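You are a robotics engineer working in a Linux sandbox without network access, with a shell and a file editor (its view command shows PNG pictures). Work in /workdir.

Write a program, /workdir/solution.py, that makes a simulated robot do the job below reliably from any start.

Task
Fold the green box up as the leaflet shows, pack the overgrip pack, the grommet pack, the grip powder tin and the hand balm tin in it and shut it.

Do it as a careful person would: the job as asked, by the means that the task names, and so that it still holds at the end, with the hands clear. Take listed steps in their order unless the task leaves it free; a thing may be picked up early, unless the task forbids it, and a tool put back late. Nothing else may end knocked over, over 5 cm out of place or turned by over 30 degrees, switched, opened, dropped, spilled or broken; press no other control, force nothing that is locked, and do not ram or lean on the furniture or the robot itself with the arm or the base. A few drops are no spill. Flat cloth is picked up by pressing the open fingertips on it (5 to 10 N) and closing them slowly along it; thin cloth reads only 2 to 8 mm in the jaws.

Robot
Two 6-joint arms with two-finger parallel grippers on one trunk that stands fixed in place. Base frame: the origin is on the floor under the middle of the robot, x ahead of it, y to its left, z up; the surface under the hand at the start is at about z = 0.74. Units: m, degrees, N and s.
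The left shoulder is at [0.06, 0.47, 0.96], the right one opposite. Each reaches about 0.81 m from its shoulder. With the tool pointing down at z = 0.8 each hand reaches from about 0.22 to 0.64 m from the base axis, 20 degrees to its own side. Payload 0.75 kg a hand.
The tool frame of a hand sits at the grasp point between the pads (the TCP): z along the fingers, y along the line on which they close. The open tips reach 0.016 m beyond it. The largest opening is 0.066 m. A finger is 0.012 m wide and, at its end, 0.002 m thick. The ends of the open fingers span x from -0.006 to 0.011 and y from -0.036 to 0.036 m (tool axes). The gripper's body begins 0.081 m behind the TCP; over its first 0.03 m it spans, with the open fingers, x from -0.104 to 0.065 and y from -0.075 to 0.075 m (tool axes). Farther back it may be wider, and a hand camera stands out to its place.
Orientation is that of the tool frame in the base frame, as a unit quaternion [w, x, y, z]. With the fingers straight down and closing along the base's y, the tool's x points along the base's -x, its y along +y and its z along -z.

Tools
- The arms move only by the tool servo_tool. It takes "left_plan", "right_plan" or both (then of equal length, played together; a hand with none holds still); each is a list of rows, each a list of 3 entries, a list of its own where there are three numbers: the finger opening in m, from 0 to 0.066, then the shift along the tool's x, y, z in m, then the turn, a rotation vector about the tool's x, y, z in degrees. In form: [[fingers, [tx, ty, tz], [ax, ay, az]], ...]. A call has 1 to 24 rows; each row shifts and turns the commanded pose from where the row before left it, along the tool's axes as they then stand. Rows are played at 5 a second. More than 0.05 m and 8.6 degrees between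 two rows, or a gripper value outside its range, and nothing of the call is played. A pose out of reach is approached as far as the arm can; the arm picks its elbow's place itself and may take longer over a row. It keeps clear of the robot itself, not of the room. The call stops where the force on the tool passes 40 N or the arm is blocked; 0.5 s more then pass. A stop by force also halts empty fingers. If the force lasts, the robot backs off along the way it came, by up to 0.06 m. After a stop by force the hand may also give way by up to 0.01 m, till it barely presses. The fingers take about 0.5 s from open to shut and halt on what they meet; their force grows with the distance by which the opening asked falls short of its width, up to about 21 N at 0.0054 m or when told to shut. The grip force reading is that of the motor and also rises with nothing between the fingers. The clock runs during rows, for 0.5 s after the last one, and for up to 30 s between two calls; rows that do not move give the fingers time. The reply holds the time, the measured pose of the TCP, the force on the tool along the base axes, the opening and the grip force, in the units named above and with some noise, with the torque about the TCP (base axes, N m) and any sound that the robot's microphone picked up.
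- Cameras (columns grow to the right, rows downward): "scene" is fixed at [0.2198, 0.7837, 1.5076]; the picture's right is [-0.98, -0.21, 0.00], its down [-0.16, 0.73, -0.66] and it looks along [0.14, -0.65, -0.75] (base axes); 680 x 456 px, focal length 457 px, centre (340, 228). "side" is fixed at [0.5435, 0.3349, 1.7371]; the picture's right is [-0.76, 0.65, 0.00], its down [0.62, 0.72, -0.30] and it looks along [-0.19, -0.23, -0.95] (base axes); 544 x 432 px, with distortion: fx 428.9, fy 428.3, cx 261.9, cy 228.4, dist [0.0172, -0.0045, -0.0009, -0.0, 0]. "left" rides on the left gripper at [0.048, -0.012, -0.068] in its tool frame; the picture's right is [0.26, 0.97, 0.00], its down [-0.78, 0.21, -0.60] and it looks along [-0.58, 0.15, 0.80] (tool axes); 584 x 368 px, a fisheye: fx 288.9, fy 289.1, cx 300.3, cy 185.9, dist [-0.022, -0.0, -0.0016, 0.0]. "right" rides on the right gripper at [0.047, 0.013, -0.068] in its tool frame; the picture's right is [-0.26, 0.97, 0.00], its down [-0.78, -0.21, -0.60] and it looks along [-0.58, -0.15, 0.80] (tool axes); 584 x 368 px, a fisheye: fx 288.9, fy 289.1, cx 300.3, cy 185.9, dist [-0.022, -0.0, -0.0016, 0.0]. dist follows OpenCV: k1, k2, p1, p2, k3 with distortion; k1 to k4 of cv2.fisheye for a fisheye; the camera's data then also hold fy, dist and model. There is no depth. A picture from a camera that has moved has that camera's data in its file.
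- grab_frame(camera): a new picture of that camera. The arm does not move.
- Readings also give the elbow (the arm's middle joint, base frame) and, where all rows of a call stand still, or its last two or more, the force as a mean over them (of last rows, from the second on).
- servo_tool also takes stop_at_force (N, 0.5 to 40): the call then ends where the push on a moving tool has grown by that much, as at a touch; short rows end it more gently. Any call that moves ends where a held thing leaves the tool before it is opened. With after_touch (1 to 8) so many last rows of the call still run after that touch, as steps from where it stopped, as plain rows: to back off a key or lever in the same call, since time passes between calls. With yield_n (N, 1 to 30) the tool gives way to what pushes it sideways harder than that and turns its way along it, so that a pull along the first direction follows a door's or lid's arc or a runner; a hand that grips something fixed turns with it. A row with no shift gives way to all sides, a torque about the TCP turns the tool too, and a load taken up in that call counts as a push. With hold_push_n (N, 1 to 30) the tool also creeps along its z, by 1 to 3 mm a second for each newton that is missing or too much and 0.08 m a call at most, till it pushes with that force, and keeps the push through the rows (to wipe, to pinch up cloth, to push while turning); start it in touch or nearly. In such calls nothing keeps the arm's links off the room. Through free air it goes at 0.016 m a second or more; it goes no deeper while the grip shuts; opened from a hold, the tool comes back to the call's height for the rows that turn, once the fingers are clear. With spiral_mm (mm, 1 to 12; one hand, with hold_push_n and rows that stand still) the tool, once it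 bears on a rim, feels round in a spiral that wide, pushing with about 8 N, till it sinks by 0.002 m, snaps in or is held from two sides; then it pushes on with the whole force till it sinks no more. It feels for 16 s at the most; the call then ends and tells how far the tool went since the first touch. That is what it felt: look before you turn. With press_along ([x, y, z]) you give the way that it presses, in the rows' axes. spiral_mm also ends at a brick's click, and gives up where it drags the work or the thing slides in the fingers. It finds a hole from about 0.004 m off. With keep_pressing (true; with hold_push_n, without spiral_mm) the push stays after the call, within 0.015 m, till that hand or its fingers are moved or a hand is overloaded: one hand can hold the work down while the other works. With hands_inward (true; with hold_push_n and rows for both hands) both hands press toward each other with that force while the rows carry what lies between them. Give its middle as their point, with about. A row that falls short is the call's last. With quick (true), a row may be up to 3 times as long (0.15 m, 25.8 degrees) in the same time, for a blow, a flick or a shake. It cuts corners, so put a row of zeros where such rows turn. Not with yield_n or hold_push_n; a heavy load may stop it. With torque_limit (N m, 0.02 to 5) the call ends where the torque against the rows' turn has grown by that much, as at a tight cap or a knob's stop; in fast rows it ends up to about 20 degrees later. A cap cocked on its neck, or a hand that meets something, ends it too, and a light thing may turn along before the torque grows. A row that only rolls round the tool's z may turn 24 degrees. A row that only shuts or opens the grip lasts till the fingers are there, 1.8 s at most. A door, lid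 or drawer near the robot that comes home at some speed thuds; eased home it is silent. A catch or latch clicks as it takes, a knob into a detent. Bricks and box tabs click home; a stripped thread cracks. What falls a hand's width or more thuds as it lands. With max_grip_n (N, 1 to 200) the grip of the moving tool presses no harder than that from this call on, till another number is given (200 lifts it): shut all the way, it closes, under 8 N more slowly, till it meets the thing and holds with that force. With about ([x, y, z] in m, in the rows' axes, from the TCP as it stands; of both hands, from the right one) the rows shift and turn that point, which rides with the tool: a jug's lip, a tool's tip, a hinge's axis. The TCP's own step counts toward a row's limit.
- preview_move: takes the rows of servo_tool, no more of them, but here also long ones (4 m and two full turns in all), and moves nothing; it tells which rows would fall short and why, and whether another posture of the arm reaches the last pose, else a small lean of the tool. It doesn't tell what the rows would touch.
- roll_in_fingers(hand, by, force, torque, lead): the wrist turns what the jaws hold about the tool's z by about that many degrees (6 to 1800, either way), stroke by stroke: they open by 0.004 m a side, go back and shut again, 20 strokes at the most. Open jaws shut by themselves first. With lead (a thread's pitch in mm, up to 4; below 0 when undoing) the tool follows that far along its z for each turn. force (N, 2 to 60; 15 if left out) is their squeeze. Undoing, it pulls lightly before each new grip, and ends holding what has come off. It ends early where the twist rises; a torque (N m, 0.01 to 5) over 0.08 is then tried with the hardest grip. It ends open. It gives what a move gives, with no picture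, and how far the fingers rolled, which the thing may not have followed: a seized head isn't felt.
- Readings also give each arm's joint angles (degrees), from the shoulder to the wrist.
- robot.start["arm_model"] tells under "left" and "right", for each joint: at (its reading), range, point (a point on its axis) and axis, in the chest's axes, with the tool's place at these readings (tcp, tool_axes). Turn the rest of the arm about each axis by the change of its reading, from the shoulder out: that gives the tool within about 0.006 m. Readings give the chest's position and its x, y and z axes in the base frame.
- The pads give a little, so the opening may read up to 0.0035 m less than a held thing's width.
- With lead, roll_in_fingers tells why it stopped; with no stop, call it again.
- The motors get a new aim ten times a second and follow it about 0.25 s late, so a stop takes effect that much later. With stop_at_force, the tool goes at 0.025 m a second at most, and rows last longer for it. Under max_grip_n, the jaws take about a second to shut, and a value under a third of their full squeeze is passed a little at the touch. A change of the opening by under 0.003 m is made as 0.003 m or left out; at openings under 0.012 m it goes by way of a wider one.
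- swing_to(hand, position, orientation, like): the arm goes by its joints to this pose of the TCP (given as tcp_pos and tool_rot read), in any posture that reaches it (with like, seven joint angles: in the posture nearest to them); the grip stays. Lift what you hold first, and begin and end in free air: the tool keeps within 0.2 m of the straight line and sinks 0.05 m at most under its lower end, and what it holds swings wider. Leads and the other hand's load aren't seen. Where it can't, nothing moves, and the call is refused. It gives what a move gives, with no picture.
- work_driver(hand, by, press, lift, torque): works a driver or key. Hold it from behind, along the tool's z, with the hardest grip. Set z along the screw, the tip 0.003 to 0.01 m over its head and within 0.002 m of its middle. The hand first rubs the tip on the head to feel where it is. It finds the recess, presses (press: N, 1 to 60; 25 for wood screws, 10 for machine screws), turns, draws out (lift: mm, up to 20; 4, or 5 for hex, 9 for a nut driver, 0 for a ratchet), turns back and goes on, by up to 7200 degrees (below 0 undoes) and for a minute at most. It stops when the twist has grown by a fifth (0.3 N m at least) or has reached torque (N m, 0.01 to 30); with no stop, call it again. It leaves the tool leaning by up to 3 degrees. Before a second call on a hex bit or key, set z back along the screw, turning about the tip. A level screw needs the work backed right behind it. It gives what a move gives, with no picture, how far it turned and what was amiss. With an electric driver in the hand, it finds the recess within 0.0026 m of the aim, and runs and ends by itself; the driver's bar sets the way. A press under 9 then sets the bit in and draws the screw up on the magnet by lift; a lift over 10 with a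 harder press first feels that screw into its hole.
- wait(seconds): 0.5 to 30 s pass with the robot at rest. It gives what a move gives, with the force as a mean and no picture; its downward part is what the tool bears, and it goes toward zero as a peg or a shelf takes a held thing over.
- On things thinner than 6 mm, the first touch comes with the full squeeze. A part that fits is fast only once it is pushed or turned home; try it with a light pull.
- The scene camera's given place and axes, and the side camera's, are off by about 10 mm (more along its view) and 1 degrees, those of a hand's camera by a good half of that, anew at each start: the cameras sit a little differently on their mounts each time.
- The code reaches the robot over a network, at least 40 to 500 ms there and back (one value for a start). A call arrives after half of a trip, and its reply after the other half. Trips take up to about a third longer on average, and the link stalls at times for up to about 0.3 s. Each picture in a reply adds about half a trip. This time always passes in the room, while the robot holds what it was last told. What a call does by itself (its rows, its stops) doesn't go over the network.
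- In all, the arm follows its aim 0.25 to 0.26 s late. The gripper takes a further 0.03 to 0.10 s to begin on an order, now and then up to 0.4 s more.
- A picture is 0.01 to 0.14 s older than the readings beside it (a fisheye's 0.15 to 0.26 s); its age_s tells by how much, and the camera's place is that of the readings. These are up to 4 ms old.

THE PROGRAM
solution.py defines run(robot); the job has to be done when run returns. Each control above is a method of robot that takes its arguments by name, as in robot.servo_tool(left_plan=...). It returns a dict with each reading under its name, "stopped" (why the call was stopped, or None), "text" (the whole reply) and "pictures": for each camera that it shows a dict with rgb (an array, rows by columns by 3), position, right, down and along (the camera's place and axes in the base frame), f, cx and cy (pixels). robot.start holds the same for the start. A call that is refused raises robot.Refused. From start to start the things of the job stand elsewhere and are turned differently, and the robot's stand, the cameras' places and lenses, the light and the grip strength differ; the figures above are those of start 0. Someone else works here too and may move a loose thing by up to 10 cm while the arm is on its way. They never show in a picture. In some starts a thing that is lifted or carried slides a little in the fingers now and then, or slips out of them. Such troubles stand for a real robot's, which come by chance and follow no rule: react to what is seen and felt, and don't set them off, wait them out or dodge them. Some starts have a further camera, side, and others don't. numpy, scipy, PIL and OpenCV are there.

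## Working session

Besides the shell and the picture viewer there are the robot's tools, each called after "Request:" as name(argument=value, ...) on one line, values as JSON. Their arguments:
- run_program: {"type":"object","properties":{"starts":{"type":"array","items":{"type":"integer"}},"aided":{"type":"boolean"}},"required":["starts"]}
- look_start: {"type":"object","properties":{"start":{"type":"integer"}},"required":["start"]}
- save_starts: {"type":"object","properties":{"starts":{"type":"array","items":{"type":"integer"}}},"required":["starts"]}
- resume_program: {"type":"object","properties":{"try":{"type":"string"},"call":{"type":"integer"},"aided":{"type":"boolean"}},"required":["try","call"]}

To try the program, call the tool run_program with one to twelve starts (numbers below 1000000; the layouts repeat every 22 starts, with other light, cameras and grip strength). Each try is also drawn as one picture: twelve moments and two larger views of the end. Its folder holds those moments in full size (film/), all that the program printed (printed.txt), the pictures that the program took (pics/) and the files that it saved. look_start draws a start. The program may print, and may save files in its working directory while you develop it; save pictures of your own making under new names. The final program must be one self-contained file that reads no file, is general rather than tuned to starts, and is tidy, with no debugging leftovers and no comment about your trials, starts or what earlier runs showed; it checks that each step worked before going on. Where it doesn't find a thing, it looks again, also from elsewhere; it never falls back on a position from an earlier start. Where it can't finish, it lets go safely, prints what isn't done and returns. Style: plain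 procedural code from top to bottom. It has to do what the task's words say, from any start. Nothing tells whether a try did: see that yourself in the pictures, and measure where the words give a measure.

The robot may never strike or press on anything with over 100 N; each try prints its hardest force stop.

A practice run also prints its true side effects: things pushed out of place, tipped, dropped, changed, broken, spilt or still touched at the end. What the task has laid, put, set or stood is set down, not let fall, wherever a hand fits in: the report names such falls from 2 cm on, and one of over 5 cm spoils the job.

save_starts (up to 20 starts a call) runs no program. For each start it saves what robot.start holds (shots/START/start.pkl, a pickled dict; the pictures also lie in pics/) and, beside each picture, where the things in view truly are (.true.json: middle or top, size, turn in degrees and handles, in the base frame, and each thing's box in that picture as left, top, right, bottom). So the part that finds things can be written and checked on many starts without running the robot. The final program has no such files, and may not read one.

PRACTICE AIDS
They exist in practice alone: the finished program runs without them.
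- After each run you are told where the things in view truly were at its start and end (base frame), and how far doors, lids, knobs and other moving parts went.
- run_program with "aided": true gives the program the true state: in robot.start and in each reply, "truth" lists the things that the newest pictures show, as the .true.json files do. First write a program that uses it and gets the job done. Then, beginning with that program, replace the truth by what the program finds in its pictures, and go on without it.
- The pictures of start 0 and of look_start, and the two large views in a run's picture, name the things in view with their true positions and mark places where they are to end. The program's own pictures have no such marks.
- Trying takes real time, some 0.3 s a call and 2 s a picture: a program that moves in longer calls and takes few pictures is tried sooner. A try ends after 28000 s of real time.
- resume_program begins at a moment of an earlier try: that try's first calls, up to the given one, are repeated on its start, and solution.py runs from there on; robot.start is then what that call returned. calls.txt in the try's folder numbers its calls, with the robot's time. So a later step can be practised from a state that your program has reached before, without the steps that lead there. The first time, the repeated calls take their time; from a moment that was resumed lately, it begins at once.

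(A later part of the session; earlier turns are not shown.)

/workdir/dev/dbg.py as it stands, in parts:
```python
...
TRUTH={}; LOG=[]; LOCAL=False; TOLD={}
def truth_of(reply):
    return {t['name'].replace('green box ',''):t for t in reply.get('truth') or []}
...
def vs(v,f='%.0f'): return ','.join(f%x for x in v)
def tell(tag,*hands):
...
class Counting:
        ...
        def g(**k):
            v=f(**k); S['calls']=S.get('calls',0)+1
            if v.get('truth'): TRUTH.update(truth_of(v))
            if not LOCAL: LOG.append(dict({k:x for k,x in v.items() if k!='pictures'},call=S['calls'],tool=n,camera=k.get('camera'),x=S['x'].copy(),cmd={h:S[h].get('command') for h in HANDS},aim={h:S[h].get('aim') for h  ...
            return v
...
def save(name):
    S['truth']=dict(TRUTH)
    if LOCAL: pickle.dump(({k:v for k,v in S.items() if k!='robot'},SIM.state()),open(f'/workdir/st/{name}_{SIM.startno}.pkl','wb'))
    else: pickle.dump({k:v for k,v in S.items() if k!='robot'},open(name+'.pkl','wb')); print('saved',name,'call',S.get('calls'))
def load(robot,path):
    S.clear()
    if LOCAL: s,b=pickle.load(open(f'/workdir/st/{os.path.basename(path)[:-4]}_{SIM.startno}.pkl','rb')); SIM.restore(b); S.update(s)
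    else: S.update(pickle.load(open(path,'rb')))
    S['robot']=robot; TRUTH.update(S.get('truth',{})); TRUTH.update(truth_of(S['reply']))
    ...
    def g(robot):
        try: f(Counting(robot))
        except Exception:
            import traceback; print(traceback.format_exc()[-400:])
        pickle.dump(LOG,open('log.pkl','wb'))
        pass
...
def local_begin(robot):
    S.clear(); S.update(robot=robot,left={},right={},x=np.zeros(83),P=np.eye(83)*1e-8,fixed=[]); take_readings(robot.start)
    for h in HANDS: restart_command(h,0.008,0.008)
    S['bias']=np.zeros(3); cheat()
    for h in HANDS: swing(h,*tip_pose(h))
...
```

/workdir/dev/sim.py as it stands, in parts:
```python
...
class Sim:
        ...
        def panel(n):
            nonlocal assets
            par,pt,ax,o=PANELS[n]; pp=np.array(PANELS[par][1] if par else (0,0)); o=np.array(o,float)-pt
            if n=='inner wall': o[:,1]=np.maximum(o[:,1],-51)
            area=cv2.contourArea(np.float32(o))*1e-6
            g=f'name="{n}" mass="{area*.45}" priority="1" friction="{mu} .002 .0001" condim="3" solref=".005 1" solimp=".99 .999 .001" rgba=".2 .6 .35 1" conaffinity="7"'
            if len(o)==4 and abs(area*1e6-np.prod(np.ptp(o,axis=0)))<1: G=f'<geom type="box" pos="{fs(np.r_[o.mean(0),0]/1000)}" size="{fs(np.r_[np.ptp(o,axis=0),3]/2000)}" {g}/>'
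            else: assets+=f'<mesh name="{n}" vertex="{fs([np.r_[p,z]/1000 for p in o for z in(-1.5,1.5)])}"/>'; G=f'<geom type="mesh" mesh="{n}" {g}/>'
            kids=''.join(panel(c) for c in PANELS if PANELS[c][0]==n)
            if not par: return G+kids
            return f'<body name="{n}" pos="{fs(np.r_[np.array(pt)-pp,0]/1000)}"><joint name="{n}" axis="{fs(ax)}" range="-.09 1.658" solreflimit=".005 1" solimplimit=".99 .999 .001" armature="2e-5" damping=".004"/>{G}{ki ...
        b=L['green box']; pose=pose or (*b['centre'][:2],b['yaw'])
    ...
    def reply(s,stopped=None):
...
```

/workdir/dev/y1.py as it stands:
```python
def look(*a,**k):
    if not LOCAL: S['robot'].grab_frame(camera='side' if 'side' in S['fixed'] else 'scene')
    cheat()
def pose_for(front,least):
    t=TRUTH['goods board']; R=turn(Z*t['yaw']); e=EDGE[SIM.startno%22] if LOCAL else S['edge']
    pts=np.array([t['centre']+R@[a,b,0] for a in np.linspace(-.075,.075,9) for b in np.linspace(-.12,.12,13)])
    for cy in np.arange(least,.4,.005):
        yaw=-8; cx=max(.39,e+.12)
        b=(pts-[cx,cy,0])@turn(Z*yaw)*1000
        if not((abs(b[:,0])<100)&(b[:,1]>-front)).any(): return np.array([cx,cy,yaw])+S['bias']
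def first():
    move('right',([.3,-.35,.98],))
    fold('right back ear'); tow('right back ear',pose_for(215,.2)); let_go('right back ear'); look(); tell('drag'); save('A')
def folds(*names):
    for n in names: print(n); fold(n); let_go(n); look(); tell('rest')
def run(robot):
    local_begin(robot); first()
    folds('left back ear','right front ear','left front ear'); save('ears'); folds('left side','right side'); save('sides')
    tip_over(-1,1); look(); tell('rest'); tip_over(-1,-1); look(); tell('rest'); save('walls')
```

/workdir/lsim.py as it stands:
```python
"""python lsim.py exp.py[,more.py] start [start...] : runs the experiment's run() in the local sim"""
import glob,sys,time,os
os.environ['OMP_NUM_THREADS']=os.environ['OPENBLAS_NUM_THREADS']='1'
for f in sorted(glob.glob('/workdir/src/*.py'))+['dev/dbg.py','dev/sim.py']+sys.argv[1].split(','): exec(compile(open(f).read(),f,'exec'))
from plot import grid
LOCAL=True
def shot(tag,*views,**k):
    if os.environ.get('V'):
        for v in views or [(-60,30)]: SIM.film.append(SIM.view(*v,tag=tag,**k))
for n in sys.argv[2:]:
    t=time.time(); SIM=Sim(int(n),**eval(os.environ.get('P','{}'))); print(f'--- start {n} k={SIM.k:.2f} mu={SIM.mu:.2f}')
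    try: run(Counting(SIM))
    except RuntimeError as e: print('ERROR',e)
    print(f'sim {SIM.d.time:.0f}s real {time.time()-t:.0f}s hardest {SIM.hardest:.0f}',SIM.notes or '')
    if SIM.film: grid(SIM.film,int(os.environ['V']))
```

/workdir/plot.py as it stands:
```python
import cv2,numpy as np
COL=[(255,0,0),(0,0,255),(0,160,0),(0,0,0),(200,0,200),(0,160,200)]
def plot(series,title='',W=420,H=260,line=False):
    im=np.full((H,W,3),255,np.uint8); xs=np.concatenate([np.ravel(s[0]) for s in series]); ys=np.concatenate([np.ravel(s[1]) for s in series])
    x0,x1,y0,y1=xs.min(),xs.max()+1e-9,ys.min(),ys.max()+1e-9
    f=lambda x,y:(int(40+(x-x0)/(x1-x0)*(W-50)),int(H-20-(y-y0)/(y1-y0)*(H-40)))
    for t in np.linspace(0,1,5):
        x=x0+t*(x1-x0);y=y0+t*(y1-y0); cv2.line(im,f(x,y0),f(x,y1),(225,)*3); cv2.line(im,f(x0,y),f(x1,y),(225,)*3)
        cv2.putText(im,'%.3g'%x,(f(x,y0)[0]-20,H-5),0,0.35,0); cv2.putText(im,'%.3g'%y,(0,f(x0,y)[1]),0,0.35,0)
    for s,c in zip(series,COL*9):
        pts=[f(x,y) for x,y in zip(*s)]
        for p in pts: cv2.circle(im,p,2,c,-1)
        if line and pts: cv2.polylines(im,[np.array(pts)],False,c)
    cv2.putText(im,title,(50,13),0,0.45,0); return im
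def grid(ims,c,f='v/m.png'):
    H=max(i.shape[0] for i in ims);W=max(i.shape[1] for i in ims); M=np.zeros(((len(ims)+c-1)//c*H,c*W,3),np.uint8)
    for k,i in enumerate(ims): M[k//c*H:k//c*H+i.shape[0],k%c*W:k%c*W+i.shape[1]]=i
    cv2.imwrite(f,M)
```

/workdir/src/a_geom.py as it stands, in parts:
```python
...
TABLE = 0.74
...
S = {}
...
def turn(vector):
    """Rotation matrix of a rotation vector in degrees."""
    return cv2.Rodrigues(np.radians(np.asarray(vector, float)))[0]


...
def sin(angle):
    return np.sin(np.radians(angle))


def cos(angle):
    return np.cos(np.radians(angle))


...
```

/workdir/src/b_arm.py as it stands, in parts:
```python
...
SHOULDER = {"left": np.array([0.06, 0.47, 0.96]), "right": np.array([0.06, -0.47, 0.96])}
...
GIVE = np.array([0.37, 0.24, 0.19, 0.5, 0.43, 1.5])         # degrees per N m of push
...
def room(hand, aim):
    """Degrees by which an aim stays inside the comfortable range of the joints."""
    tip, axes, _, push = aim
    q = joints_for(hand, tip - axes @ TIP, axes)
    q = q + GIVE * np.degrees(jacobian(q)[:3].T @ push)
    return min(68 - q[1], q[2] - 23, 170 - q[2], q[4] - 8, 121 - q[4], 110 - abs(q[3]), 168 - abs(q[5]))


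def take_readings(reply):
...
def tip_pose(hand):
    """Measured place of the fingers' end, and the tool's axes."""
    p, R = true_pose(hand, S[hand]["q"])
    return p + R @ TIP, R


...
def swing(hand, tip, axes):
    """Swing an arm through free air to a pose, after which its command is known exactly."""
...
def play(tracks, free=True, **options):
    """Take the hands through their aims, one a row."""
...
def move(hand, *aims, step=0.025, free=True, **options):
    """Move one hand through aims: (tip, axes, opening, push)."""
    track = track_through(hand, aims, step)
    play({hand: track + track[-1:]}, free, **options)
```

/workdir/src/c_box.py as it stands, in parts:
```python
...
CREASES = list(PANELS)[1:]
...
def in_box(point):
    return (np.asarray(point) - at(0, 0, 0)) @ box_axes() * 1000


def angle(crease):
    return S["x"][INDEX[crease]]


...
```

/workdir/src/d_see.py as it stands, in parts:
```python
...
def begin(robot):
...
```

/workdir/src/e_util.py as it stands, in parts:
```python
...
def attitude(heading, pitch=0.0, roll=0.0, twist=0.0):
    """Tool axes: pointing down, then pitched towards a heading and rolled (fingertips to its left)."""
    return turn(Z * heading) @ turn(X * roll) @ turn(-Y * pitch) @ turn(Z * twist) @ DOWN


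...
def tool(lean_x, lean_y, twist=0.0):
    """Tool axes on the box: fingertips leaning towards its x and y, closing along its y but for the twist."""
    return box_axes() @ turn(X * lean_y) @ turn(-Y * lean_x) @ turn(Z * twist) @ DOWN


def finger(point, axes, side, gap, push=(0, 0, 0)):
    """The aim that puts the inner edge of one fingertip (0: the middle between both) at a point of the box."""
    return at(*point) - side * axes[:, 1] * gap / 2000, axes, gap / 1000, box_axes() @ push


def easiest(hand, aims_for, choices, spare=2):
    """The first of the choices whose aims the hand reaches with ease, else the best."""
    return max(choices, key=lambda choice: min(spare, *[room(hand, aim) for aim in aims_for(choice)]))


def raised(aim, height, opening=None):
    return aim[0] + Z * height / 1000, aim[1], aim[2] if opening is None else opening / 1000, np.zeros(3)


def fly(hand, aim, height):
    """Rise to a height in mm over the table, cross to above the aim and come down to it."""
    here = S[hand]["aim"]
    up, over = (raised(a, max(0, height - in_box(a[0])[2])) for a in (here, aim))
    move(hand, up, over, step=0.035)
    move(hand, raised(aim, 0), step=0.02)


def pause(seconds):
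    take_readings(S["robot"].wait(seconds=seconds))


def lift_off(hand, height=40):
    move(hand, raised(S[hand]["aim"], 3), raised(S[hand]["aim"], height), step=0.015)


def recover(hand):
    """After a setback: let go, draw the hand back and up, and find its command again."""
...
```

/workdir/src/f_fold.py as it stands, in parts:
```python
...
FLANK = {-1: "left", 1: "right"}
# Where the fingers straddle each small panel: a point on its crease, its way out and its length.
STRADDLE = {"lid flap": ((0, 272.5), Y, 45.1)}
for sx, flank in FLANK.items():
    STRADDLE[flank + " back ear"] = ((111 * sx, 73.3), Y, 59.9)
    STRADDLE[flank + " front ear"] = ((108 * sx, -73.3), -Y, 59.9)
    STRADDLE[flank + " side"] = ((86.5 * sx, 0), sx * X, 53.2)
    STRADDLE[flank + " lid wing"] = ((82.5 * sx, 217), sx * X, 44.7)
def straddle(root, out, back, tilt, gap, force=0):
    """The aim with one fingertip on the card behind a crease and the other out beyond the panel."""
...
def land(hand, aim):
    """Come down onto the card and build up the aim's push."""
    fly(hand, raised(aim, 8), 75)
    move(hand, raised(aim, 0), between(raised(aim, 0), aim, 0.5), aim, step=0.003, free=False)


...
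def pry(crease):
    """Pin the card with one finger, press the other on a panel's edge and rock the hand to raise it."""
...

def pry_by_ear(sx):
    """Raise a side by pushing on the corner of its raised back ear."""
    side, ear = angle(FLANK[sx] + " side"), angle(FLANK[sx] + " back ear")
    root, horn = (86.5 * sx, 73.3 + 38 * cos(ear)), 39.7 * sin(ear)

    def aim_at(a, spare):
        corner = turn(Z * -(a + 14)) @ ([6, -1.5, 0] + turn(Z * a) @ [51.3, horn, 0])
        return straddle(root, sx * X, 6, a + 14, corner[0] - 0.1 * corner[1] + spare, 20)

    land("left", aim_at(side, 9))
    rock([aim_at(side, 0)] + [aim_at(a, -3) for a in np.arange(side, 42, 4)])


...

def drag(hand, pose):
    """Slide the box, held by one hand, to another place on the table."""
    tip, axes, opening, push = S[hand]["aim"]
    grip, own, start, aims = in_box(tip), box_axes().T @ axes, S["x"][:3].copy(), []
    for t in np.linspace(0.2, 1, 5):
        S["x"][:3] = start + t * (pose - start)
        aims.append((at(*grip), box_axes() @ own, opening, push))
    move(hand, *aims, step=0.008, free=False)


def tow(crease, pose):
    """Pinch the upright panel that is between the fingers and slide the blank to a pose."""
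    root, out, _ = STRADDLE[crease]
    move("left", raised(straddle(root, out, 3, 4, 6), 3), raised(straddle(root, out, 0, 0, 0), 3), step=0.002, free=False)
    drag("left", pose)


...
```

View /workdir/start0/pics/000_scene.png

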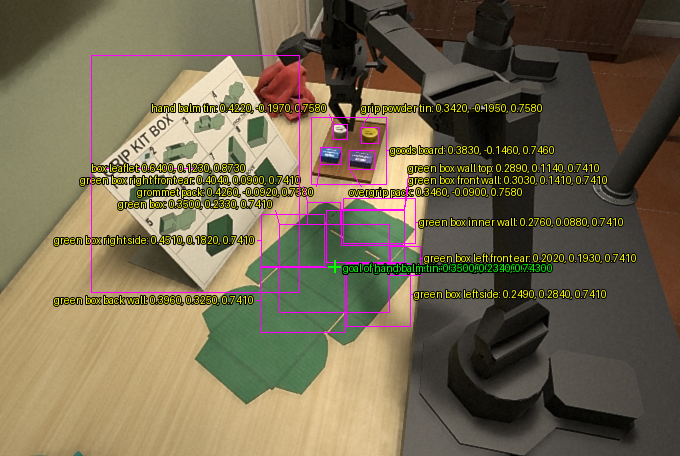

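```bash
cd /workdir && ls v | head -50; ls shots/0 shots/0/pics; python -c "
import json
d=json.load(open('shots/0/pics/'+[f for f in __import__('os').listdir('shots/0/pics') if 'scene.true' in f][0]))
for t in (d if isinstance(d,list) else d['things']): print(t)
"; tail -30 runs/032_start1/printed.txt; ls runs/032_start1
```

```text
m.png
scene0.png
scene1.png
scene2.png
scene3.png
shots/0:
pics
start.pkl

shots/0/pics:
000_left.json
000_left.png
000_left.true.json
000_right.json
000_right.png
000_right.true.json
000_scene.json
000_scene.png
000_scene.true.json
000_side.json
000_side.png
000_side.true.json
{'name': 'green box', 'centre': [0.35, 0.233, 0.741], 'size': [0.173, 0.153, 0.003], 'yaw': -27.0, 'tilt': 0, 'foot_top_z': [0.74, 0.743], 'box': [279, 224, 389, 312]}
{'name': 'overgrip pack', 'centre': [0.346, -0.09, 0.758], 'size': [0.056, 0.04, 0.021], 'yaw': -2.0, 'tilt': 0, 'foot_top_z': [0.748, 0.769], 'box': [349, 150, 374, 169]}
{'name': 'green box inside', 'top': [0.35, 0.234, 0.743], 'size': [0.146, 0.116], 'yaw': -27.0}
{'name': 'grommet pack', 'centre': [0.426, -0.092, 0.758], 'size': [0.047, 0.035, 0.02], 'yaw': -2.0, 'tilt': 0, 'foot_top_z': [0.748, 0.768], 'box': [320, 147, 341, 164]}
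{'name': 'grip powder tin', 'centre': [0.342, -0.195, 0.758], 'size': [0.044, 0.044, 0.02], 'yaw': -2.0, 'tilt': 0, 'foot_top_z': [0.748, 0.768], 'box': [361, 127, 378, 143]}
{'name': 'hand balm tin', 'centre': [0.422, -0.197, 0.758], 'size': [0.04, 0.04, 0.02], 'yaw': -2.0, 'tilt': 0, 'foot_top_z': [0.748, 0.768], 'box': [333, 124, 347, 139]}
{'name': 'goods board', 'centre': [0.383, -0.146, 0.746], 'size': [0.15, 0.24, 0.012], 'yaw': -2.0, 'tilt': 0, 'foot_top_z': [0.74, 0.752], 'box': [311, 117, 386, 184]}
{'name': 'green box front wall', 'centre': [0.303, 0.141, 0.741], 'moves': 'turns', 'axis': [-0.89, 0.45, 0.0], 'pivot': [0.315, 0.165, 0.741], 'now': -0.0, 'shut_open': [90.0, 0.0], 'box': [326, 210, 404, 262]}
{'name': 'green box wall top', 'centre': [0.289, 0.114, 0.741], 'moves': 'turns', 'axis': [-0.89, 0.45, 0.0], 'pivot': [0.291, 0.117, 0.741], 'now': -0.0, 'shut_open': [90.0, 0.0], 'box': [341, 209, 404, 245]}
{'name': 'green box right front ear', 'centre': [0.404, 0.09, 0.741], 'handles': [[0.39, 0.072, 0.741]], 'moves': 'turns', 'axis': [-0.89, 0.45, 0.0], 'pivot': [0.418, 0.116, 0.741], 'now': -0.0, 'shut_open': [90.0, 0.0], 'box': [307, 202, 340, 224]}
{'name': 'green box inner wall', 'centre': [0.276, 0.088, 0.741], 'handles': [[0.268, 0.072, 0.741]], 'moves': 'turns', 'axis': [-0.89, 0.45, 0.0], 'pivot': [0.288, 0.111, 0.741], 'now': -0.0, 'shut_open': [90.0, 0.0], 'box': [343, 198, 415, 243]}
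{'name': 'green box right side', 'centre': [0.451, 0.182, 0.741], 'moves': 'turns', 'axis': [-0.45, -0.89, 0.0], 'pivot': [0.427, 0.194, 0.741], 'now': -0.0, 'shut_open': [90.0, 0.0], 'box': [261, 214, 324, 266]}
{'name': 'green box left front ear', 'centre': [0.202, 0.193, 0.741], 'handles': [[0.202, 0.168, 0.741]], 'moves': 'turns', 'axis': [-0.89, 0.45, 0.0], 'pivot': [0.215, 0.219, 0.741], 'now': -0.0, 'shut_open': [90.0, 0.0], 'box': [390, 246, 420, 275]}
{'name': 'green box left side', 'centre': [0.249, 0.284, 0.741], 'moves': 'turns', 'axis': [0.45, 0.89, 0.0], 'pivot': [0.272, 0.272, 0.741], 'now': -0.0, 'shut_open': [90.0, 0.0], 'box': [346, 263, 410, 326]}
{'name': 'box leaflet', 'centre': [0.64, 0.123, 0.873], 'size': [0.42, 0.193, 0.265], 'yaw': -102.0, 'tilt': 0, 'foot_top_z': [0.74, 1.005], 'box': [91, 55, 299, 292]}
{'name': 'green box back wall', 'centre': [0.396, 0.325, 0.741], 'moves': 'turns', 'axis': [0.89, -0.45, 0.0], 'pivot': [0.384, 0.301, 0.741], 'now': -0.0, 'shut_open': [90.0, 0.0], 'box': [260, 267, 344, 332]}
[584] lid flap: Fl=92 LFE=57 LBE=36 RFE=53 RBE=56 LW=53 RW=52 x=390 y=183 yaw=-8 |l miss 0,4,1 g8/0 F -3,5,19  
[585] 25: Fl=106 |l miss 1,4,1 g7/0 F -11,6,16  
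[587] 35: Fl=115 |l miss 1,3,1 g7/0 F -10,7,15  
[588] 45: Fl=124 |l miss 1,3,1 g7/0 F -10,7,14  
[596] rest: Fl=71 x=388 y=177  
[609] left lid wing: LW=91 |l miss -3,2,1 g7/0 F -16,3,20  
[610] 25: LW=103 |l miss -3,2,1 g7/0 F -16,2,16  
[612] 35: LW=112 y=175 |l miss -2,2,0 g8/1 F -17,2,16  
[613] 45: LW=119 x=391 |l miss -0,1,0 g9/10 F -17,3,19  
[622] rest: LW=69 x=393 y=173  
[634] left front ear: LFE=93 x=398 y=175 |l miss -1,0,1 g7/0 F 2,-5,0  
[635] 25: LFE=107 |l miss -0,1,1 g7/0 F 7,-6,3  
[636] 35: LFE=116 |l miss -0,1,0 g7/0 F 0,-0,15  
[638] 45: LFE=126 |l miss 0,1,0 g6/0 F 3,-1,16  
[646] rest: LFE=72 y=177  
calls.txt
film
film.png
log.pkl
pics
printed.txt
solution.py
```

```bash
cd /workdir && python -c "
import json
for f in ['shots/0/pics/000_left.true.json','shots/0/pics/000_side.true.json']:
  d=json.load(open(f))
  for t in (d if isinstance(d,list) else d['things']):
    if 'lid' in t['name'] or 'back' in t['name']: print(t)
"; ls pics out last | head -40; ls runs
```

```text
{'name': 'green box back wall', 'centre': [0.396, 0.325, 0.741], 'moves': 'turns', 'axis': [0.89, -0.45, 0.0], 'pivot': [0.384, 0.301, 0.741], 'now': -0.0, 'shut_open': [90.0, 0.0], 'box': [364, 83, 471, 180]}
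{'name': 'green box back wall', 'centre': [0.396, 0.325, 0.741], 'moves': 'turns', 'axis': [0.89, -0.45, 0.0], 'pivot': [0.384, 0.301, 0.741], 'now': -0.0, 'shut_open': [90.0, 0.0], 'box': [270, 293, 350, 335]}
last
out

pics:
003_start0
004_start1
005_start1
005_start20
006_start1
007_start1
008_start1
009_start1
010_start1
011_start1
012_start1
013_start1
014_start1
015_start1
016_start1
017_start1
018_start1
019_start1
020_start1
021_start1
021_start12
022_start1
023_start1
024_start1
025_start1
026_start1
027_start1
028_start1
029_start1
030_start1
031_start1
032_start1
```

```bash
cd /workdir && python -c "
import cv2,numpy as np
im=cv2.imread('shots/0/pics/000_scene.png'); 
a=cv2.resize(im[40:420,80:440],None,fx=2.4,fy=2.4,interpolation=cv2.INTER_CUBIC); cv2.imwrite('v/a.png',a)
"; python - <<'E'
import pickle
L=pickle.load(open('/workdir/layouts.pkl','rb'))
for i in range(22):
    l=L[i]; b=l['green box']; g=l['goods board']; f=l.get('box leaflet',{'centre':[0,0],'yaw':0})
    print(i,'box %.3f %.3f %4.0f'%(*b['centre'][:2],b['yaw']),'board %.3f %.3f %4.0f'%(*g['centre'][:2],g['yaw']),'leaflet %.3f %.3f %4.0f'%(*f['centre'][:2],f['yaw']))
E
```

```text
0 box 0.350 0.233  -27 board 0.383 -0.146   -2 leaflet 0.640 0.123 -102
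1 box 0.375 0.030    4 board 0.415 -0.308  148 leaflet 0.000 0.000    0
2 box 0.409 0.314    8 board 0.380 -0.072  153 leaflet 0.000 0.000    0
3 box 0.340 0.171   -3 board 0.417 -0.214 -129 leaflet 0.000 0.000    0
4 box 0.350 0.266    9 board 0.344 -0.089 -170 leaflet 0.000 0.000    0
5 box 0.482 0.248    5 board 0.529 -0.064  -86 leaflet 0.000 0.000    0
6 box 0.374 0.199   10 board 0.375 -0.164  180 leaflet 0.000 0.000    0
7 box 0.358 0.238   -7 board 0.386 -0.102  -65 leaflet 0.000 0.000    0
8 box 0.438 0.248  -18 board 0.369 -0.137  -25 leaflet 0.000 0.000    0
9 box 0.366 0.074   22 board 0.336 -0.257  -83 leaflet 0.000 0.000    0
10 box 0.402 0.231   23 board 0.488 -0.149   94 leaflet 0.000 0.000    0
11 box 0.373 0.183    0 board 0.442 -0.141    4 leaflet 0.000 0.000    0
12 box 0.463 0.155   16 board 0.498 -0.144  -82 leaflet 0.000 0.000    0
13 box 0.311 0.163   20 board 0.342 -0.172 -159 leaflet 0.000 0.000    0
14 box 0.373 0.140   31 board 0.373 -0.199  -76 leaflet 0.000 0.000    0
15 box 0.402 0.158   29 board 0.362 -0.152   95 leaflet 0.000 0.000    0
16 box 0.437 0.128   19 board 0.406 -0.263    8 leaflet 0.000 0.000    0
17 box 0.393 0.269   25 board 0.407 -0.108    5 leaflet 0.000 0.000    0
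18 box 0.328 0.170  -13 board 0.485 -0.167 -101 leaflet 0.000 0.000    0
19 box 0.356 0.100   16 board 0.335 -0.259 -159 leaflet 0.000 0.000    0
20 box 0.406 0.143   14 board 0.329 -0.179   -4 leaflet 0.000 0.000    0
21 box 0.317 0.144  -12 board 0.392 -0.212 -167 leaflet 0.000 0.000    0
```

View /workdir/v/a.png

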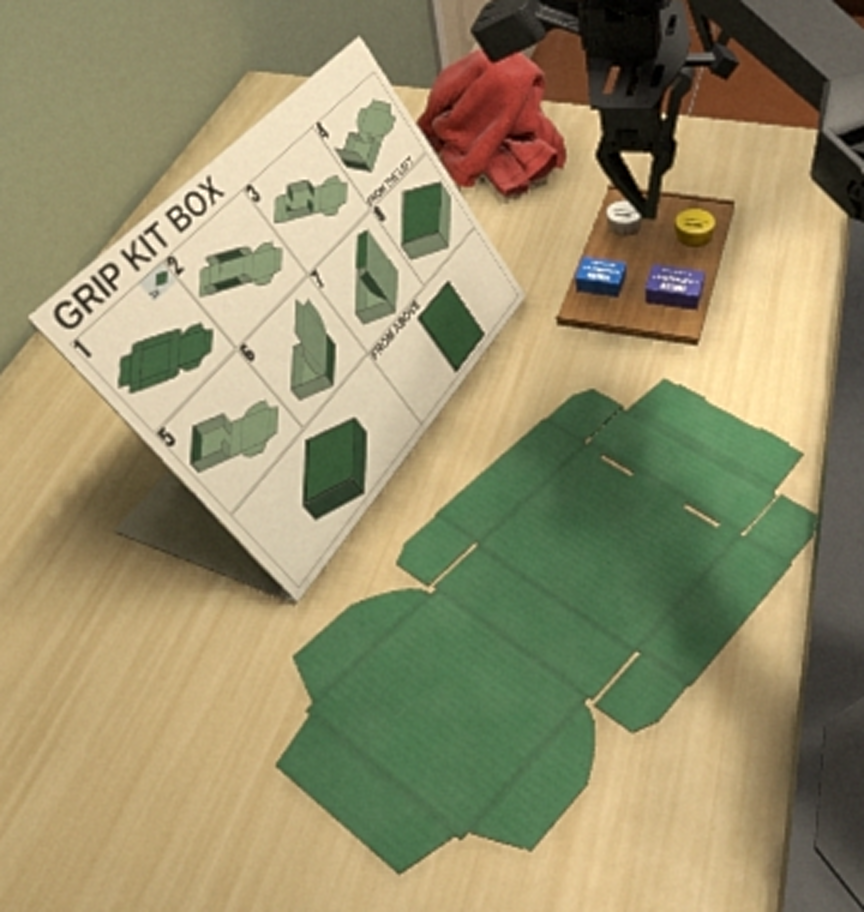

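```bash
cd /workdir
sed -i 's/range="-.09 1.658"/range="-.09 3.1"/' dev/sim.py
python - <<'E'
s=open('/workdir/src/f_fold.py').read()
i=s.index('def pry_by_ear'); j=s.index('def drag')
s=s[:i]+'''def bend(crease, goal):
    """Pin the card with one finger and draw a half-raised panel over with the other, so that it stays nearer the goal."""
    (root, out, length), rest = STRADDLE[crease], angle(crease)
    back = min(length, 60 - length * (cos(rest) - 0.1 * sin(rest)))

    def aim_at(a, spare=0):
        tilt = np.clip((a - 45) / 2, 0, 38)
        face = np.arange(length)[:, None] * [cos(a), sin(a)] + [back + 1.5 * sin(a), -1.5 * cos(a) - 1.5 - 2.4 * sin(tilt)]
        across, up = (face @ turn(Z * tilt)[:2, :2]).T
        return straddle(root, out, back, tilt, max((across - 0.1 * up)[up > 0]) + spare, np.interp(a, (100, 145), (15, 21)))

    most = 12 + goal / SET if back > 30 else 118
    land("left", straddle(root, out, back, 0, 66, 15))
    move("left", *[aim_at(a) for a in np.linspace(rest, most, 14)], step=0.004, free=False)
    pause(4)
    tell(f'bent {most:.0f} b{back:.0f}', 'left'); shot('bent', (-90 * abs(out[0]), 10, .4))
    move("left", *[aim_at(a) for a in np.linspace(most, SET * (most - 12), 5)], step=0.008, free=False)
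    back = 30 - length * cos(SET * (most - 12)) / 2
    move("left", raised(S["left"]["aim"], 4), raised(straddle(root, out, back, 0, 66), 25), step=0.012)
    lift_off("left", 50)


def fold(crease, goal, least):
    """Work a panel's crease until it stands by itself at the least angle or more."""
    for _ in range(9):
        if angle(crease) >= least:
            return
        try:
            if angle(crease) > 24:
                bend(crease, goal)
            else:
                pry(crease)
        except Setback as e:
            print(e)
            recover("left")
        look(); tell('rest')
    raise RuntimeError(f"the {crease} does not come up")


'''+s[j:s.index('def tow')]+'''def tow(sx, pose):
    """Take the blank by a raised side and slide it to a pose."""
    slope = angle(FLANK[sx] + " side")
    axes = tool(-sx * (90 - slope), 0, -90)

    def aim_at(lean, r, gap):
        return finger(((86.5 + r * cos(slope)) * sx, 30, 1.5 + r * sin(slope)), axes @ turn(Y * lean), 0, gap)

    lean = easiest("left", lambda lean: [aim_at(lean, r, 0) for r in (25, 70)], (0, -10, -20, -30, -40))
    fly("left", aim_at(lean, 70, 30), 75)
    move("left", aim_at(lean, 25, 30), aim_at(lean, 25, 0), aim_at(lean, 25, 0), step=0.012)
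    drag("left", pose)
    move("left", aim_at(lean, 25, 30), aim_at(lean, 25, 30), aim_at(lean, 75, 30), step=0.012)
    look(); tell('towed')


def pin_front(x):
    """Hold the blank down by its inner wall with both fingertips of the right hand."""
    aim = finger((x, -165, 5.2), tool(0, 27, 90), 0, 66, -20 * Z)
    land("right", aim)


def turn_ear(sx, sy, goal):
    """Sweep an ear round with one finger and squeeze it towards its side, which the other finger backs."""
    side, rest = angle(FLANK[sx] + " side"), angle(ear_name(sx, sy))
    axes = tool(0, 0, -90 * sy)
    hinge = np.array([86.5 + 50 * cos(side), 73.3])

    def aim_at(a, spare=0):
        way, normal = np.array([-sin(a), cos(a)]), np.array([cos(a), sin(a)])
        x, y = hinge + 38 * way + normal * (1.5 + spare + abs(normal) @ [5, 11.3]) + [7.3, 0]
        gap = np.interp(a, (80, 110), (60, hinge[0] - x + 2 * spare))
        return finger((x * sx, y * sy, 30), axes, -sx * sy, gap)

    most = 12 + goal / SET
    fly("left", aim_at(rest, 8), 75)
    move("left", *[aim_at(a) for a in np.linspace(rest, most, 16)], step=0.01, free=False)
    pause(4)
    tell('ear', 'left', 'right'); shot('ear', (-60, 40, .45))
    move("left", aim_at(most - 25, 3), aim_at(goal, 5), step=0.01)
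    lift_off("left", 45)


def ear_name(sx, sy):
    return FLANK[sx] + (" back ear" if sy > 0 else " front ear")


def roll_front():
    """Plough the front wall up with the right hand, and roll the inner wall down into its slots with the left."""
    def plough(y, z, pitch, force=0):
        return finger((-40, y, z), tool(0, pitch, 90), 0, 0, -force * Z)

    def roller(y, z, gap, force=0):
        return finger((50, y, z), tool(0, 0), 1, gap, -force * Z)

    land("left", finger((-25, 28, 3), tool(0, 0), 0, 35, -16 * Z))
    fly("right", plough(-196, 10, 28), 70)
    for a in ((-160, 12, 28), (-142, 30, 33), (-124, 54, 40), (-100, 70, 45), (-78, 75, 45), (-62, 72, 45), (-50, 63, 45, 6)):
        move("right", plough(*a), step=0.006, free=False)
        tell(f'{a}', 'right'); shot('pl', (180, 10, .4))
    lift_off("left", 75)
    move("left", roller(-42, 78, 55), roller(-42, 56, 55, 4), step=0.01, free=False)
    tell('both', 'left'); shot('both', (-30, 30, .5))
    move("right", plough(-55, 75, 45), plough(-150, 110, 35))
    for a in ((-42, 44, 50, 5), (-42, 38, 36, 5), (-50, 25, 27, 4), (-60, 18, 17), (-67, 15, 9), (-73, 15, 0)):
        move("left", roller(*a), step=0.004, free=False)
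        tell(f'{a}', 'left'); shot('roll', (180, 10, .3))
    move("left", roller(-58, 15, 30), roller(-58, 15, 30), roller(-58, 75, 30), step=0.015)
    look(); tell('rolled')
'''
s=s.replace('''STRADDLE = {"lid flap": ((0, 272.5), Y, 45.1)}''','''SET = 0.655      # the share of a fold, beyond 12 degrees, that a crease keeps
STRADDLE = {"lid flap": ((0, 272.5), Y, 45.1), "inner wall": ((0, -136.3), -Y, 52.0)}''')
s=s.replace('''    STRADDLE[flank + " back ear"] = ((111 * sx, 73.3), Y, 59.9)
    STRADDLE[flank + " front ear"] = ((108 * sx, -73.3), -Y, 59.9)
''','')
open('/workdir/src/f_fold.py','w').write(s)
s=open('/workdir/dev/y1.py').read()
s=s[:s.index('def first')]+'''def first():
    move('right',([.3,-.35,.98],))
    fold('right side',88,84); tow(1,pose_for(215,.2)); save('A')
    fold('inner wall',30,17); fold('left side',88,84); save('sides')
def ears():
    for sx in(1,-1):
        pin_front(-35*sx); look(); tell('pinned','right')
        turn_ear(sx,1,94); turn_ear(sx,-1,86); lift_off('right'); look(); tell('ears')
    save('ears')
def run(robot):
    local_begin(robot); first(); ears(); roll_front(); save('locked')
'''
open('/workdir/dev/y1.py','w').write(s)
E
V=5 python lsim.py dev/y1.py 0
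```

```text
--- start 0 k=0.31 mu=0.33
[18] shut 6.3/9.3: RS=1 x=348 y=234 yaw=-27 |l miss 1,1,-0 g60/6 |L1/RS:9 floor/L-1:17  
[23] rocked: RS=6 x=346 y=235 |l miss 0,0,-2 g53/10 |floor/L-1:34  
[29] rest:   
[37] shut 7.6/10.1: RS=7 x=345 |l miss 2,1,-0 g60/8 |L1/RS:11 floor/L-1:17  
[43] rocked: RS=12 x=341 y=238 |l miss -0,0,-2 g53/9 |floor/L-1:33  
[49] rest:   
[57] shut 7.7/11.5: RS=13 x=340 |l miss 2,1,-0 g59/3 |L1/RS:6 floor/L-1:17  
[62] rocked: RS=18 x=339 y=240 |l miss 1,1,-1 g53/10 |floor/L-1:33  
[68] rest:   
[76] shut 7.1/12.0: RS=26 x=337 |l miss 1,-0,-0 g56/2 |L1/RS:1 floor/L-1:19  
[81] rocked: RS=70 y=241 |l miss -0,-1,-1 g52/4 |L1/RS:6 floor/L-1:30  
[87] rest: RS=37  
[101] bent 118 b20: RS=101 x=321 y=251 yaw=-29 |l miss -1,1,-1 g20/1 |L1/RS:6 floor/L-1:40 L-1/RS:26  
[106] rest: RS=57  
[119] bent 146 b35: RS=104 x=294 y=271 yaw=-32 |l miss -0,1,-1 g19/3 |L1/RS:6 floor/L-1:40 L-1/RS:21  
[126] rest: RS=60  
the left hand does not reach
[137] rest:   
the left hand does not reach
[147] rest:   
the left hand does not reach
[158] rest:   
ERROR the right side does not come up
sim 158s real 37s hardest 41 
```

```bash
cd /workdir && cat > dev/t.py <<'E'
def trace(n=1):
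    global play
    orig=SIM.run; c=[0]
    def run(T,goal=None):
        orig(T,goal); c[0]+=1
        if goal and c[0]%n==0 and any(np.linalg.norm(f)>.3 for f in SIM.F.values()):
            r=SIM.reply(); TRUTH.update(truth_of(r)); take_readings(r); tell(vs(in_box(tip_pose('left')[0])),'left')
    SIM.run=run
E
cat > dev/y2.py <<'E'
def run(robot):
    local_begin(robot); move('right',([.3,-.35,.98],))
    fold('right side',88,25); trace(3); bend('right side',88)
E
python lsim.py dev/y1.py,dev/t.py,dev/y2.py 0 | tail -22 | sed 's/|l miss [^ ]*//'
```

```text
[23] rocked: RS=6 x=346 y=235  g53/10 |floor/L-1:34  
[29] rest:   
[37] shut 7.6/10.1: RS=7 x=345  g60/8 |L1/RS:11 floor/L-1:17  
[43] rocked: RS=12 x=341 y=238  g53/9 |floor/L-1:33  
[49] rest:   
[57] shut 7.7/11.5: RS=13 x=340  g59/3 |L1/RS:6 floor/L-1:17  
[62] rocked: RS=18 x=339 y=240  g53/10 |floor/L-1:33  
[68] rest:   
[76] shut 7.1/12.0: RS=26 x=337  g56/2 |L1/RS:1 floor/L-1:19  
[81] rocked: RS=70 y=241  g52/4 |L1/RS:6 floor/L-1:30  
[87] rest: RS=37  
[92] 97,1,4:   g66/0 |floor/L-1:16  
[93] 96,1,3: RS=38  g61/2 |floor/L-1:20  
[94] 93,1,5: RS=51  g51/0 |L1/RS:2 floor/L-1:13  
[94] 90,1,9: RS=63 x=334 y=243 yaw=-28  g45/1 |L1/RS:4 floor/L-1:11  
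[95] 84,1,11: RS=67 x=322 y=251  g35/2 |L1/RS:6 floor/L-1:8 L-1/RS:3  
[96] 77,1,11: RS=90  g24/2 |L1/RS:7 floor/L-1:29 L-1/RS:19  
[101] bent 118 b20: RS=101  g20/1 |L1/RS:6 floor/L-1:40 L-1/RS:26  
[101] 76,1,13: RS=91  g26/3 |L1/RS:4 floor/L-1:17  
[102] 86,1,11: RS=57 x=320  g45/1 |floor/L-1:28  
[103] 87,1,9:   g46/0 |floor/L-1:2  
sim 106s real 26s hardest 38 
```

```bash
cd /workdir && cat > dev/y2.py <<'E'
def pry2(crease,steps,squeeze=4.5,force=22,cf=None):
    (root, out, length), rest = STRADDLE[crease], max(0, angle(crease))
    reach = length * (cos(rest) - 0.1 * sin(rest))
    back = min(12, 62.5 - reach)
    land("left", straddle(root, out, back, -2, back + reach + 6, force))
    move("left", *[straddle(root, out, back, -2, back + reach - s, force) for s in (0, squeeze)], free=False)
    aims=[]
    for tilt in (0, 2, 2, 4, 6, *range(10, 45, 4)):
        n=sum(tilt>=t for t in steps)
        aims.append(straddle(root, out, back-SL*(squeeze-2+3*n), tilt, back + reach - squeeze - 3*n, force))
    if cf: aims=[(a[0],a[1],0,a[3]) for a in aims]
    move("left", *[aim for aim in aims if room("left", aim) > -1], step=0.002, free=False,**(dict(max_grip_n=cf) if cf else {}))
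    return SIM.rest[CREASES.index(crease)]
def run(robot):
    global SL
    local_begin(robot); move('right',([.3,-.35,.98],)); out=''
    for n in('right side','lid flap'):
        fly('left',raised(straddle(*STRADDLE[n][:2],9,0,66),30),75); save('t')
        for SL,k in((0,dict(steps=(4,))),(0,dict(steps=(14,))),(0,dict(steps=(10,26))),(.7,dict(steps=(14,))),(.7,dict(steps=(10,26))),(1,dict(steps=(14,30))),(.7,dict(steps=(),cf=9))):
            load(robot,'t.pkl')
            try: out+=' %3.0f'%pry2(n,**k)
            except Setback: out+='  --'
        out+=' |'
    print(out)
E
(python lsim.py dev/y1.py,dev/y2.py 0 2 3 4 > v/1.txt &  python lsim.py dev/y1.py,dev/y2.py 6 7 8 10 > v/2.txt; wait); cat v/1.txt v/2.txt | grep -v ^sim
```

```text
--- start 0 k=0.31 mu=0.33
[25] STOP: x=347 y=235 yaw=-27 force 
[26] STOP:  force 
  10   1   6   1  --  --  20 |  14   1   0   1   0   1  18 |
--- start 2 k=0.26 mu=0.34
   9   0   7   0   6   0   0 |   2   1   0   1   0   0   0 |
--- start 3 k=0.23 mu=0.33
[39] STOP: RS=20 x=332 y=172 yaw=-3 force 
[39] STOP:  force 
[39] STOP:  force 
[39] STOP:  force 
[39] STOP:  force 
[39] STOP:  force 
[39] STOP:  force 
  11  11   7   0   6   2  20 |  --  --  --  --  --  --  -- |
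--- start 4 k=0.35 mu=0.36
[25] STOP: x=349 y=266 yaw=9 force 
[24] STOP:  force 
[24] STOP:  force 
[38] STOP: RS=20 x=346 force 
[38] STOP:  force 
[38] STOP:  force 
[38] STOP:  force 
[38] STOP:  force 
[38] STOP:  force 
[38] STOP:  force 
   0   0   6  --  --  --  20 |  --  --  --  --  --  --  -- |
--- start 6 k=0.30 mu=0.34
[25] STOP: x=371 y=199 yaw=10 force 
[39] STOP: RS=20 x=369 force 
[39] STOP:  force 
[39] STOP:  force 
[39] STOP:  force 
[39] STOP:  force 
[39] STOP:  force 
[39] STOP:  force 
   9   0   6   0   6  --  20 |  --  --  --  --  --  --  -- |
--- start 7 k=0.31 mu=0.41
[25] STOP: x=356 y=239 yaw=-7 force 
  10   1   7   1   6  --  16 |   4   1   4   1  22   1   0 |
--- start 8 k=0.27 mu=0.42
  13   1   7   1   7   8  18 |  19  19  10  17   8   5   2 |
--- start 10 k=0.35 mu=0.32
[24] STOP: x=400 y=230 yaw=23 force 
[24] STOP:  force 
[24] STOP:  force 
[40] STOP: Fl=2 RS=20 force 
[40] STOP:  force 
[40] STOP:  force 
   9   0   0  --  --  --  20 |  --  --  --  14  16  10   7 |
```

```bash
cd /workdir && cat > dev/y2.py <<'E'
def run(robot):
    local_begin(robot); move('right',([.3,-.35,.98],)); print(SIM.kp*GIVE/57.3)
    for n in('right side','lid flap','inner wall','left side'):
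        root,out,_=STRADDLE[n]; land('left',straddle(root,out,-20,-2,66,20)); s=vs(SIM.F['left'])
        for t in(4,10,20,30):
            q=S['left']['aim_q']; move('left',straddle(root,out,-20,t,66,20),step=.002,free=False); s+=f" | {vs(SIM.F['left'])} dq {vs((S['left']['aim_q']-q)[:3],'%.1f')}"
        print(n,s); lift_off('left'); look()
E
python lsim.py dev/y1.py,dev/y2.py 0 8 ; grep -n "RUB\|0\.6" t1*.py | head
```

```text
--- start 0 k=0.31 mu=0.33
[1.  1.2 1.  1.  1.2 1. ]
right side 1,-1,30 | 3,-1,17 dq -0.6,-4.1,7.8 | 1,0,19 dq -0.7,-3.6,7.0 | 2,-1,17 dq -1.3,-4.7,10.4 | -0,1,19 dq -1.5,-3.0,9.0
lid flap -3,-1,36 | -1,1,19 dq -2.4,-2.1,3.4 | -3,1,20 dq -2.6,-1.7,3.1 | -0,0,17 dq -4.6,-1.7,4.5 | -3,-1,23 dq -4.8,-0.2,3.5
inner wall -1,-1,35 | -1,2,21 dq 2.3,-2.2,3.7 | 0,-0,18 dq 2.5,-1.8,3.4 | -0,1,19 dq 4.4,-1.9,4.9 | 0,-0,16 dq 4.6,-0.4,3.9
[62] STOP: x=350 y=233 yaw=-27 !!{'left finger-1/platform': (176.9)} force 
ERROR force
sim 62s real 16s hardest 177 
--- start 8 k=0.27 mu=0.42
[0.8 1.1 0.8 1.  0.9 1. ]
right side -3,0,29 | -0,-0,19 dq -0.5,-7.4,14.3 | -0,0,19 dq -0.5,-5.3,10.6 | -1,1,20 dq -1.0,-6.5,14.0 | -2,1,19 dq -1.1,-4.3,11.3
lid flap -2,-2,29 | -1,0,19 dq -2.3,-2.0,3.4 | -0,0,18 dq -2.5,-1.6,3.0 | 0,-0,18 dq -4.3,-1.6,4.2 | 2,1,14 dq -4.4,-0.2,3.1
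inner wall -0,-0,31 | -0,-0,18 dq 2.1,-2.5,4.4 | -1,0,19 dq 2.2,-2.0,3.9 | -1,2,20 dq 3.9,-2.3,5.5 | -0,1,18 dq 4.1,-0.9,4.3
left side -6,2,34 | -4,2,26 dq 1.4,1.6,-4.7 | -3,2,28 dq 1.2,2.2,-4.9 | -2,1,27 dq 1.7,4.7,-8.5 | -1,1,26 dq 1.3,5.7,-8.8
sim 73s real 19s hardest 35 
t1.py:7:print(ik('left',[0.6276, 0.2307, 0.9962],R_of([0.141, 0.089, 0.986, -0.018])),fk('left',q_of('left',[23.9, 55.7, 0.0, 13.2, -3.2, 95.2, 12.8])))
t15.py:12:            sc=(greenness(im)>0.07)[(gx>0.2)&(gx<0.6)].sum()*(-p['along'][2])**0.3
```

```bash
cd /workdir && cat > dev/r1.py <<'E'
def run(robot):
    if LOCAL: local_begin(robot)
    else: begin(robot)
    def aim(b,pitch,P,z=0): return (SHOULDER['left']*[1,1,0]+[.42*cos(b),.42*sin(b),TABLE+z],attitude(b,pitch),0.0,-P*Z)
    def slide(pitch,P,z=0,**k):
        f=[]
        for b0,b1 in((0,4),(4,0)):
            play({'left':[aim(b,pitch,P,z) for b in list(np.linspace(b0,b1,7))+[b1]*6]},False,**k); f.append(np.array(S['reply']['left_mean force'])@turn(Z*b1))
        return f"drag {(f[1][1]-f[0][1])/2:.1f} read {vs((f[0]+f[1])/2)}"
    swing('left',*aim(0,0,0,.06)[:2]); move('left',aim(0,0,0,.03)); print('air',slide(0,0,.03))
    for P in(10,20,26):
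      try:
        move('left',aim(0,0,0),aim(0,0,P/2),aim(0,0,P),step=.01,free=False); s=slide(0,P)
        move('left',aim(0,3,P),aim(0,6,P),free=False); s+=' | up '+slide(6,P)
        move('left',aim(0,3,P),aim(0,0,P),free=False); print(P,'landed',s,'| down',slide(0,P),'z %.1f'%(1000*(tip_pose('left')[0][2]-TABLE)))
        move('left',aim(0,0,0,.03))
      except Setback as e: print(P,e); recover('left')
    for P in(10,20):
      try:
        k=dict(hold_push_n=P)
        move('left',aim(0,0,0),step=.01,free=False); play({'left':[aim(0,0,0)]*12},False,**k); print(S['reply']['text'][:200]); s=slide(0,0,**k)
        move('left',aim(0,3,0),aim(0,6,0),free=False,**k); s+=' | up '+slide(6,0,**k)
        print('hold',P,s); pause(1); print('after',S['reply']['left_mean force']); s=slide(6,0); print('plain',s); recover('left')
      except Setback as e: print(P,e); recover('left')
E
./mk dev/y1.py dev/r1.py; python lsim.py dev/y1.py,dev/r1.py 1 2>&1 | head -5
```

```text
--- start 1 k=0.29 mu=0.41
air drag 1.0 read -4,0,11
10 landed drag 12.1 read -3,-10,23 | up drag 3.4 read 3,2,2 | down drag 11.8 read -13,-6,26 z -0.3
[47] STOP: x=375 y=30 yaw=4 force 
20 force
```

Request:
run_program(starts=[1], aided=true)

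```text
start 1: the program ran to its end; ended at 153 s after 58 calls; force stops 0; side effects: none; picture: runs/033_start1/film.png
truly, at the start (base frame, m): green box middle [0.375, 0.03, 0.741], turned 4.0 degrees; overgrip pack middle [0.418, -0.375, 0.758], turned 148.0 degrees; green box inside top [0.374, 0.032, 0.743], turned 4.0 degrees; grommet pack middle [0.35, -0.332, 0.758], turned 148.0 degrees; grip powder tin middle [0.475, -0.287, 0.758], turned 148.0 degrees; hand balm tin middle [0.407, -0.244, 0.758], turned 148.0 degrees; green box left side middle [0.262, 0.022, 0.741], turned to -0.0 degrees (shut 90.0, open 0.0); green box front wall middle [0.382, -0.073, 0.741], turned to -0.0 degrees (shut 90.0, open 0.0); green box back wall middle [0.367, 0.133, 0.741], turned to -0.0 degrees (shut 90.0, open 0.0); goods board middle [0.415, -0.308, 0.746], turned 148.0 degrees; green box wall top middle [0.384, -0.103, 0.741], turned to -0.0 degrees (shut 90.0, open 0.0); green box left front ear middle [0.269, -0.08, 0.741], turned to -0.0 degrees (shut 90.0, open 0.0); green box right side middle [0.487, 0.038, 0.741], turned to -0.0 degrees (shut 90.0, open 0.0); green box left back ear middle [0.255, 0.125, 0.741], turned to 0.0 degrees (shut 90.0, open 0.0); green box inner wall middle [0.386, -0.132, 0.741], turned to -0.0 degrees (shut 90.0, open 0.0); green box right front ear middle [0.494, -0.064, 0.741], turned to -0.0 degrees (shut 90.0, open 0.0)
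truly, at the end (base frame, m): green box middle [0.375, 0.03, 0.741], turned 4.0 degrees; overgrip pack middle [0.418, -0.375, 0.758], turned 148.0 degrees; green box inside top [0.374, 0.032, 0.743], turned 4.0 degrees; grommet pack middle [0.35, -0.332, 0.758], turned 148.0 degrees; grip powder tin middle [0.475, -0.287, 0.758], turned 148.0 degrees; hand balm tin middle [0.407, -0.244, 0.758], turned 148.0 degrees; green box lid flap middle [0.354, 0.324, 0.741], turned to 0.0 degrees (shut 90.0, open 0.0); green box right lid wing middle [0.462, 0.241, 0.741], turned to 0.0 degrees (shut 90.0, open 0.0); towel middle [0.655, 0.679, 0.762], its own corners [[0.564, 0.662, 0.744], [0.618, 0.728, 0.744], [0.604, 0.763, 0.753], [0.784, 0.588, 0.75]], 25% lying open; goods board middle [0.415, -0.308, 0.746], turned 148.0 degrees; green box lid middle [0.361, 0.231, 0.741], turned to 0.0 degrees (shut 90.0, open 0.0); green box left lid wing middle [0.258, 0.227, 0.741], turned to 0.0 degrees (shut 90.0, open 0.0); box leaflet middle [0.674, 0.179, 0.873], turned -93.0 degrees; green box right back ear middle [0.48, 0.14, 0.741], turned to 0.0 degrees (shut 90.0, open 0.0); red t-shirt middle [0.667, -0.444, 0.772], its own corners (two of the hem, then the upper outer ends) [[0.746, -0.44, 0.741], [0.674, -0.448, 0.741], [0.618, -0.346, 0.741], [0.722, -0.521, 0.741]], the middle of its top edge [0.583, -0.422, 0.745], 21% lying open; green box inner wall middle [0.386, -0.132, 0.741], turned to -0.0 degrees (shut 90.0, open 0.0)
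truly, parts that move: green box left side turns from 90 (shut) to 0 (open) degrees: -0 at the start, -0 to -0 on the way, -0 at the end; green box front wall turns from 90 (shut) to 0 (open) degrees: -0 at the start, -0 to -0 on the way, -0 at the end; green box back wall turns from 90 (shut) to 0 (open) degrees: -0 at the start, -0 to -0 on the way, -0 at the end; green box wall top turns from 90 (shut) to 0 (open) degrees: -0 at the start, -0 to -0 on the way, -0 at the end; green box left front ear turns from 90 (shut) to 0 (open) degrees: -0 at the start, -0 to -0 on the way, -0 at the end; green box right side turns from 90 (shut) to 0 (open) degrees: -0 at the start, -0 to -0 on the way, -0 at the end; green box left back ear turns from 90 (shut) to 0 (open) degrees: 0 at the start, 0 to 0 on the way, 0 at the end; green box inner wall turns from 90 (shut) to 0 (open) degrees: -0 at the start, -0 to -0 on the way, -0 at the end
air drag 0.9 read 1,0,3
10 landed drag 11.4 read -1,-5,19 | up drag 5.2 read 4,2,3 | down drag 11.7 read -10,-3,21 z 1.0
20 landed drag 11.1 read 6,-9,27 | up drag 12.4 read 3,-0,12 | down drag 10.7 read -9,0,28 z 0.9
26 landed drag 11.1 read 2,-10,31 | up drag 12.2 read 8,-4,18 | down drag 10.4 read -16,-3,33 z 0.9
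t: 92.8
left_tcp_pos: [0.4854, 0.4702, 0.7563]
left_tool_rot: [0.002, 0.0, 1.0, 0.0]
left_contact_force: [-7.9, 0.1, 14.8]
left_mean force: [-5.36, 1.27, 14.26]
left_torque: [-0.06, 0.03, 0.05]
left_o
hold 10 drag 11.7 read -7,-1,14 | up drag 10.9 read -3,1,15
after [-1.63, 10.94, 13.51]
plain drag 11.0 read -7,1,13
t: 125.7
left_tcp_pos: [0.4836, 0.4717, 0.7562]
left_tool_rot: [0.002, -0.002, 1.0, 0.001]
left_contact_force: [-19.9, 2.0, 24.6]
left_mean force: [-20.39, 1.5, 23.26]
left_torque: [-0.02, 0.2, 0.05]

hold 20 drag 12.1 read -14,-4,23 | up drag 12.1 read -14,-1,23
after [-16.92, 11.4, 22.5]
plain drag 11.7 read -13,-0,22
```

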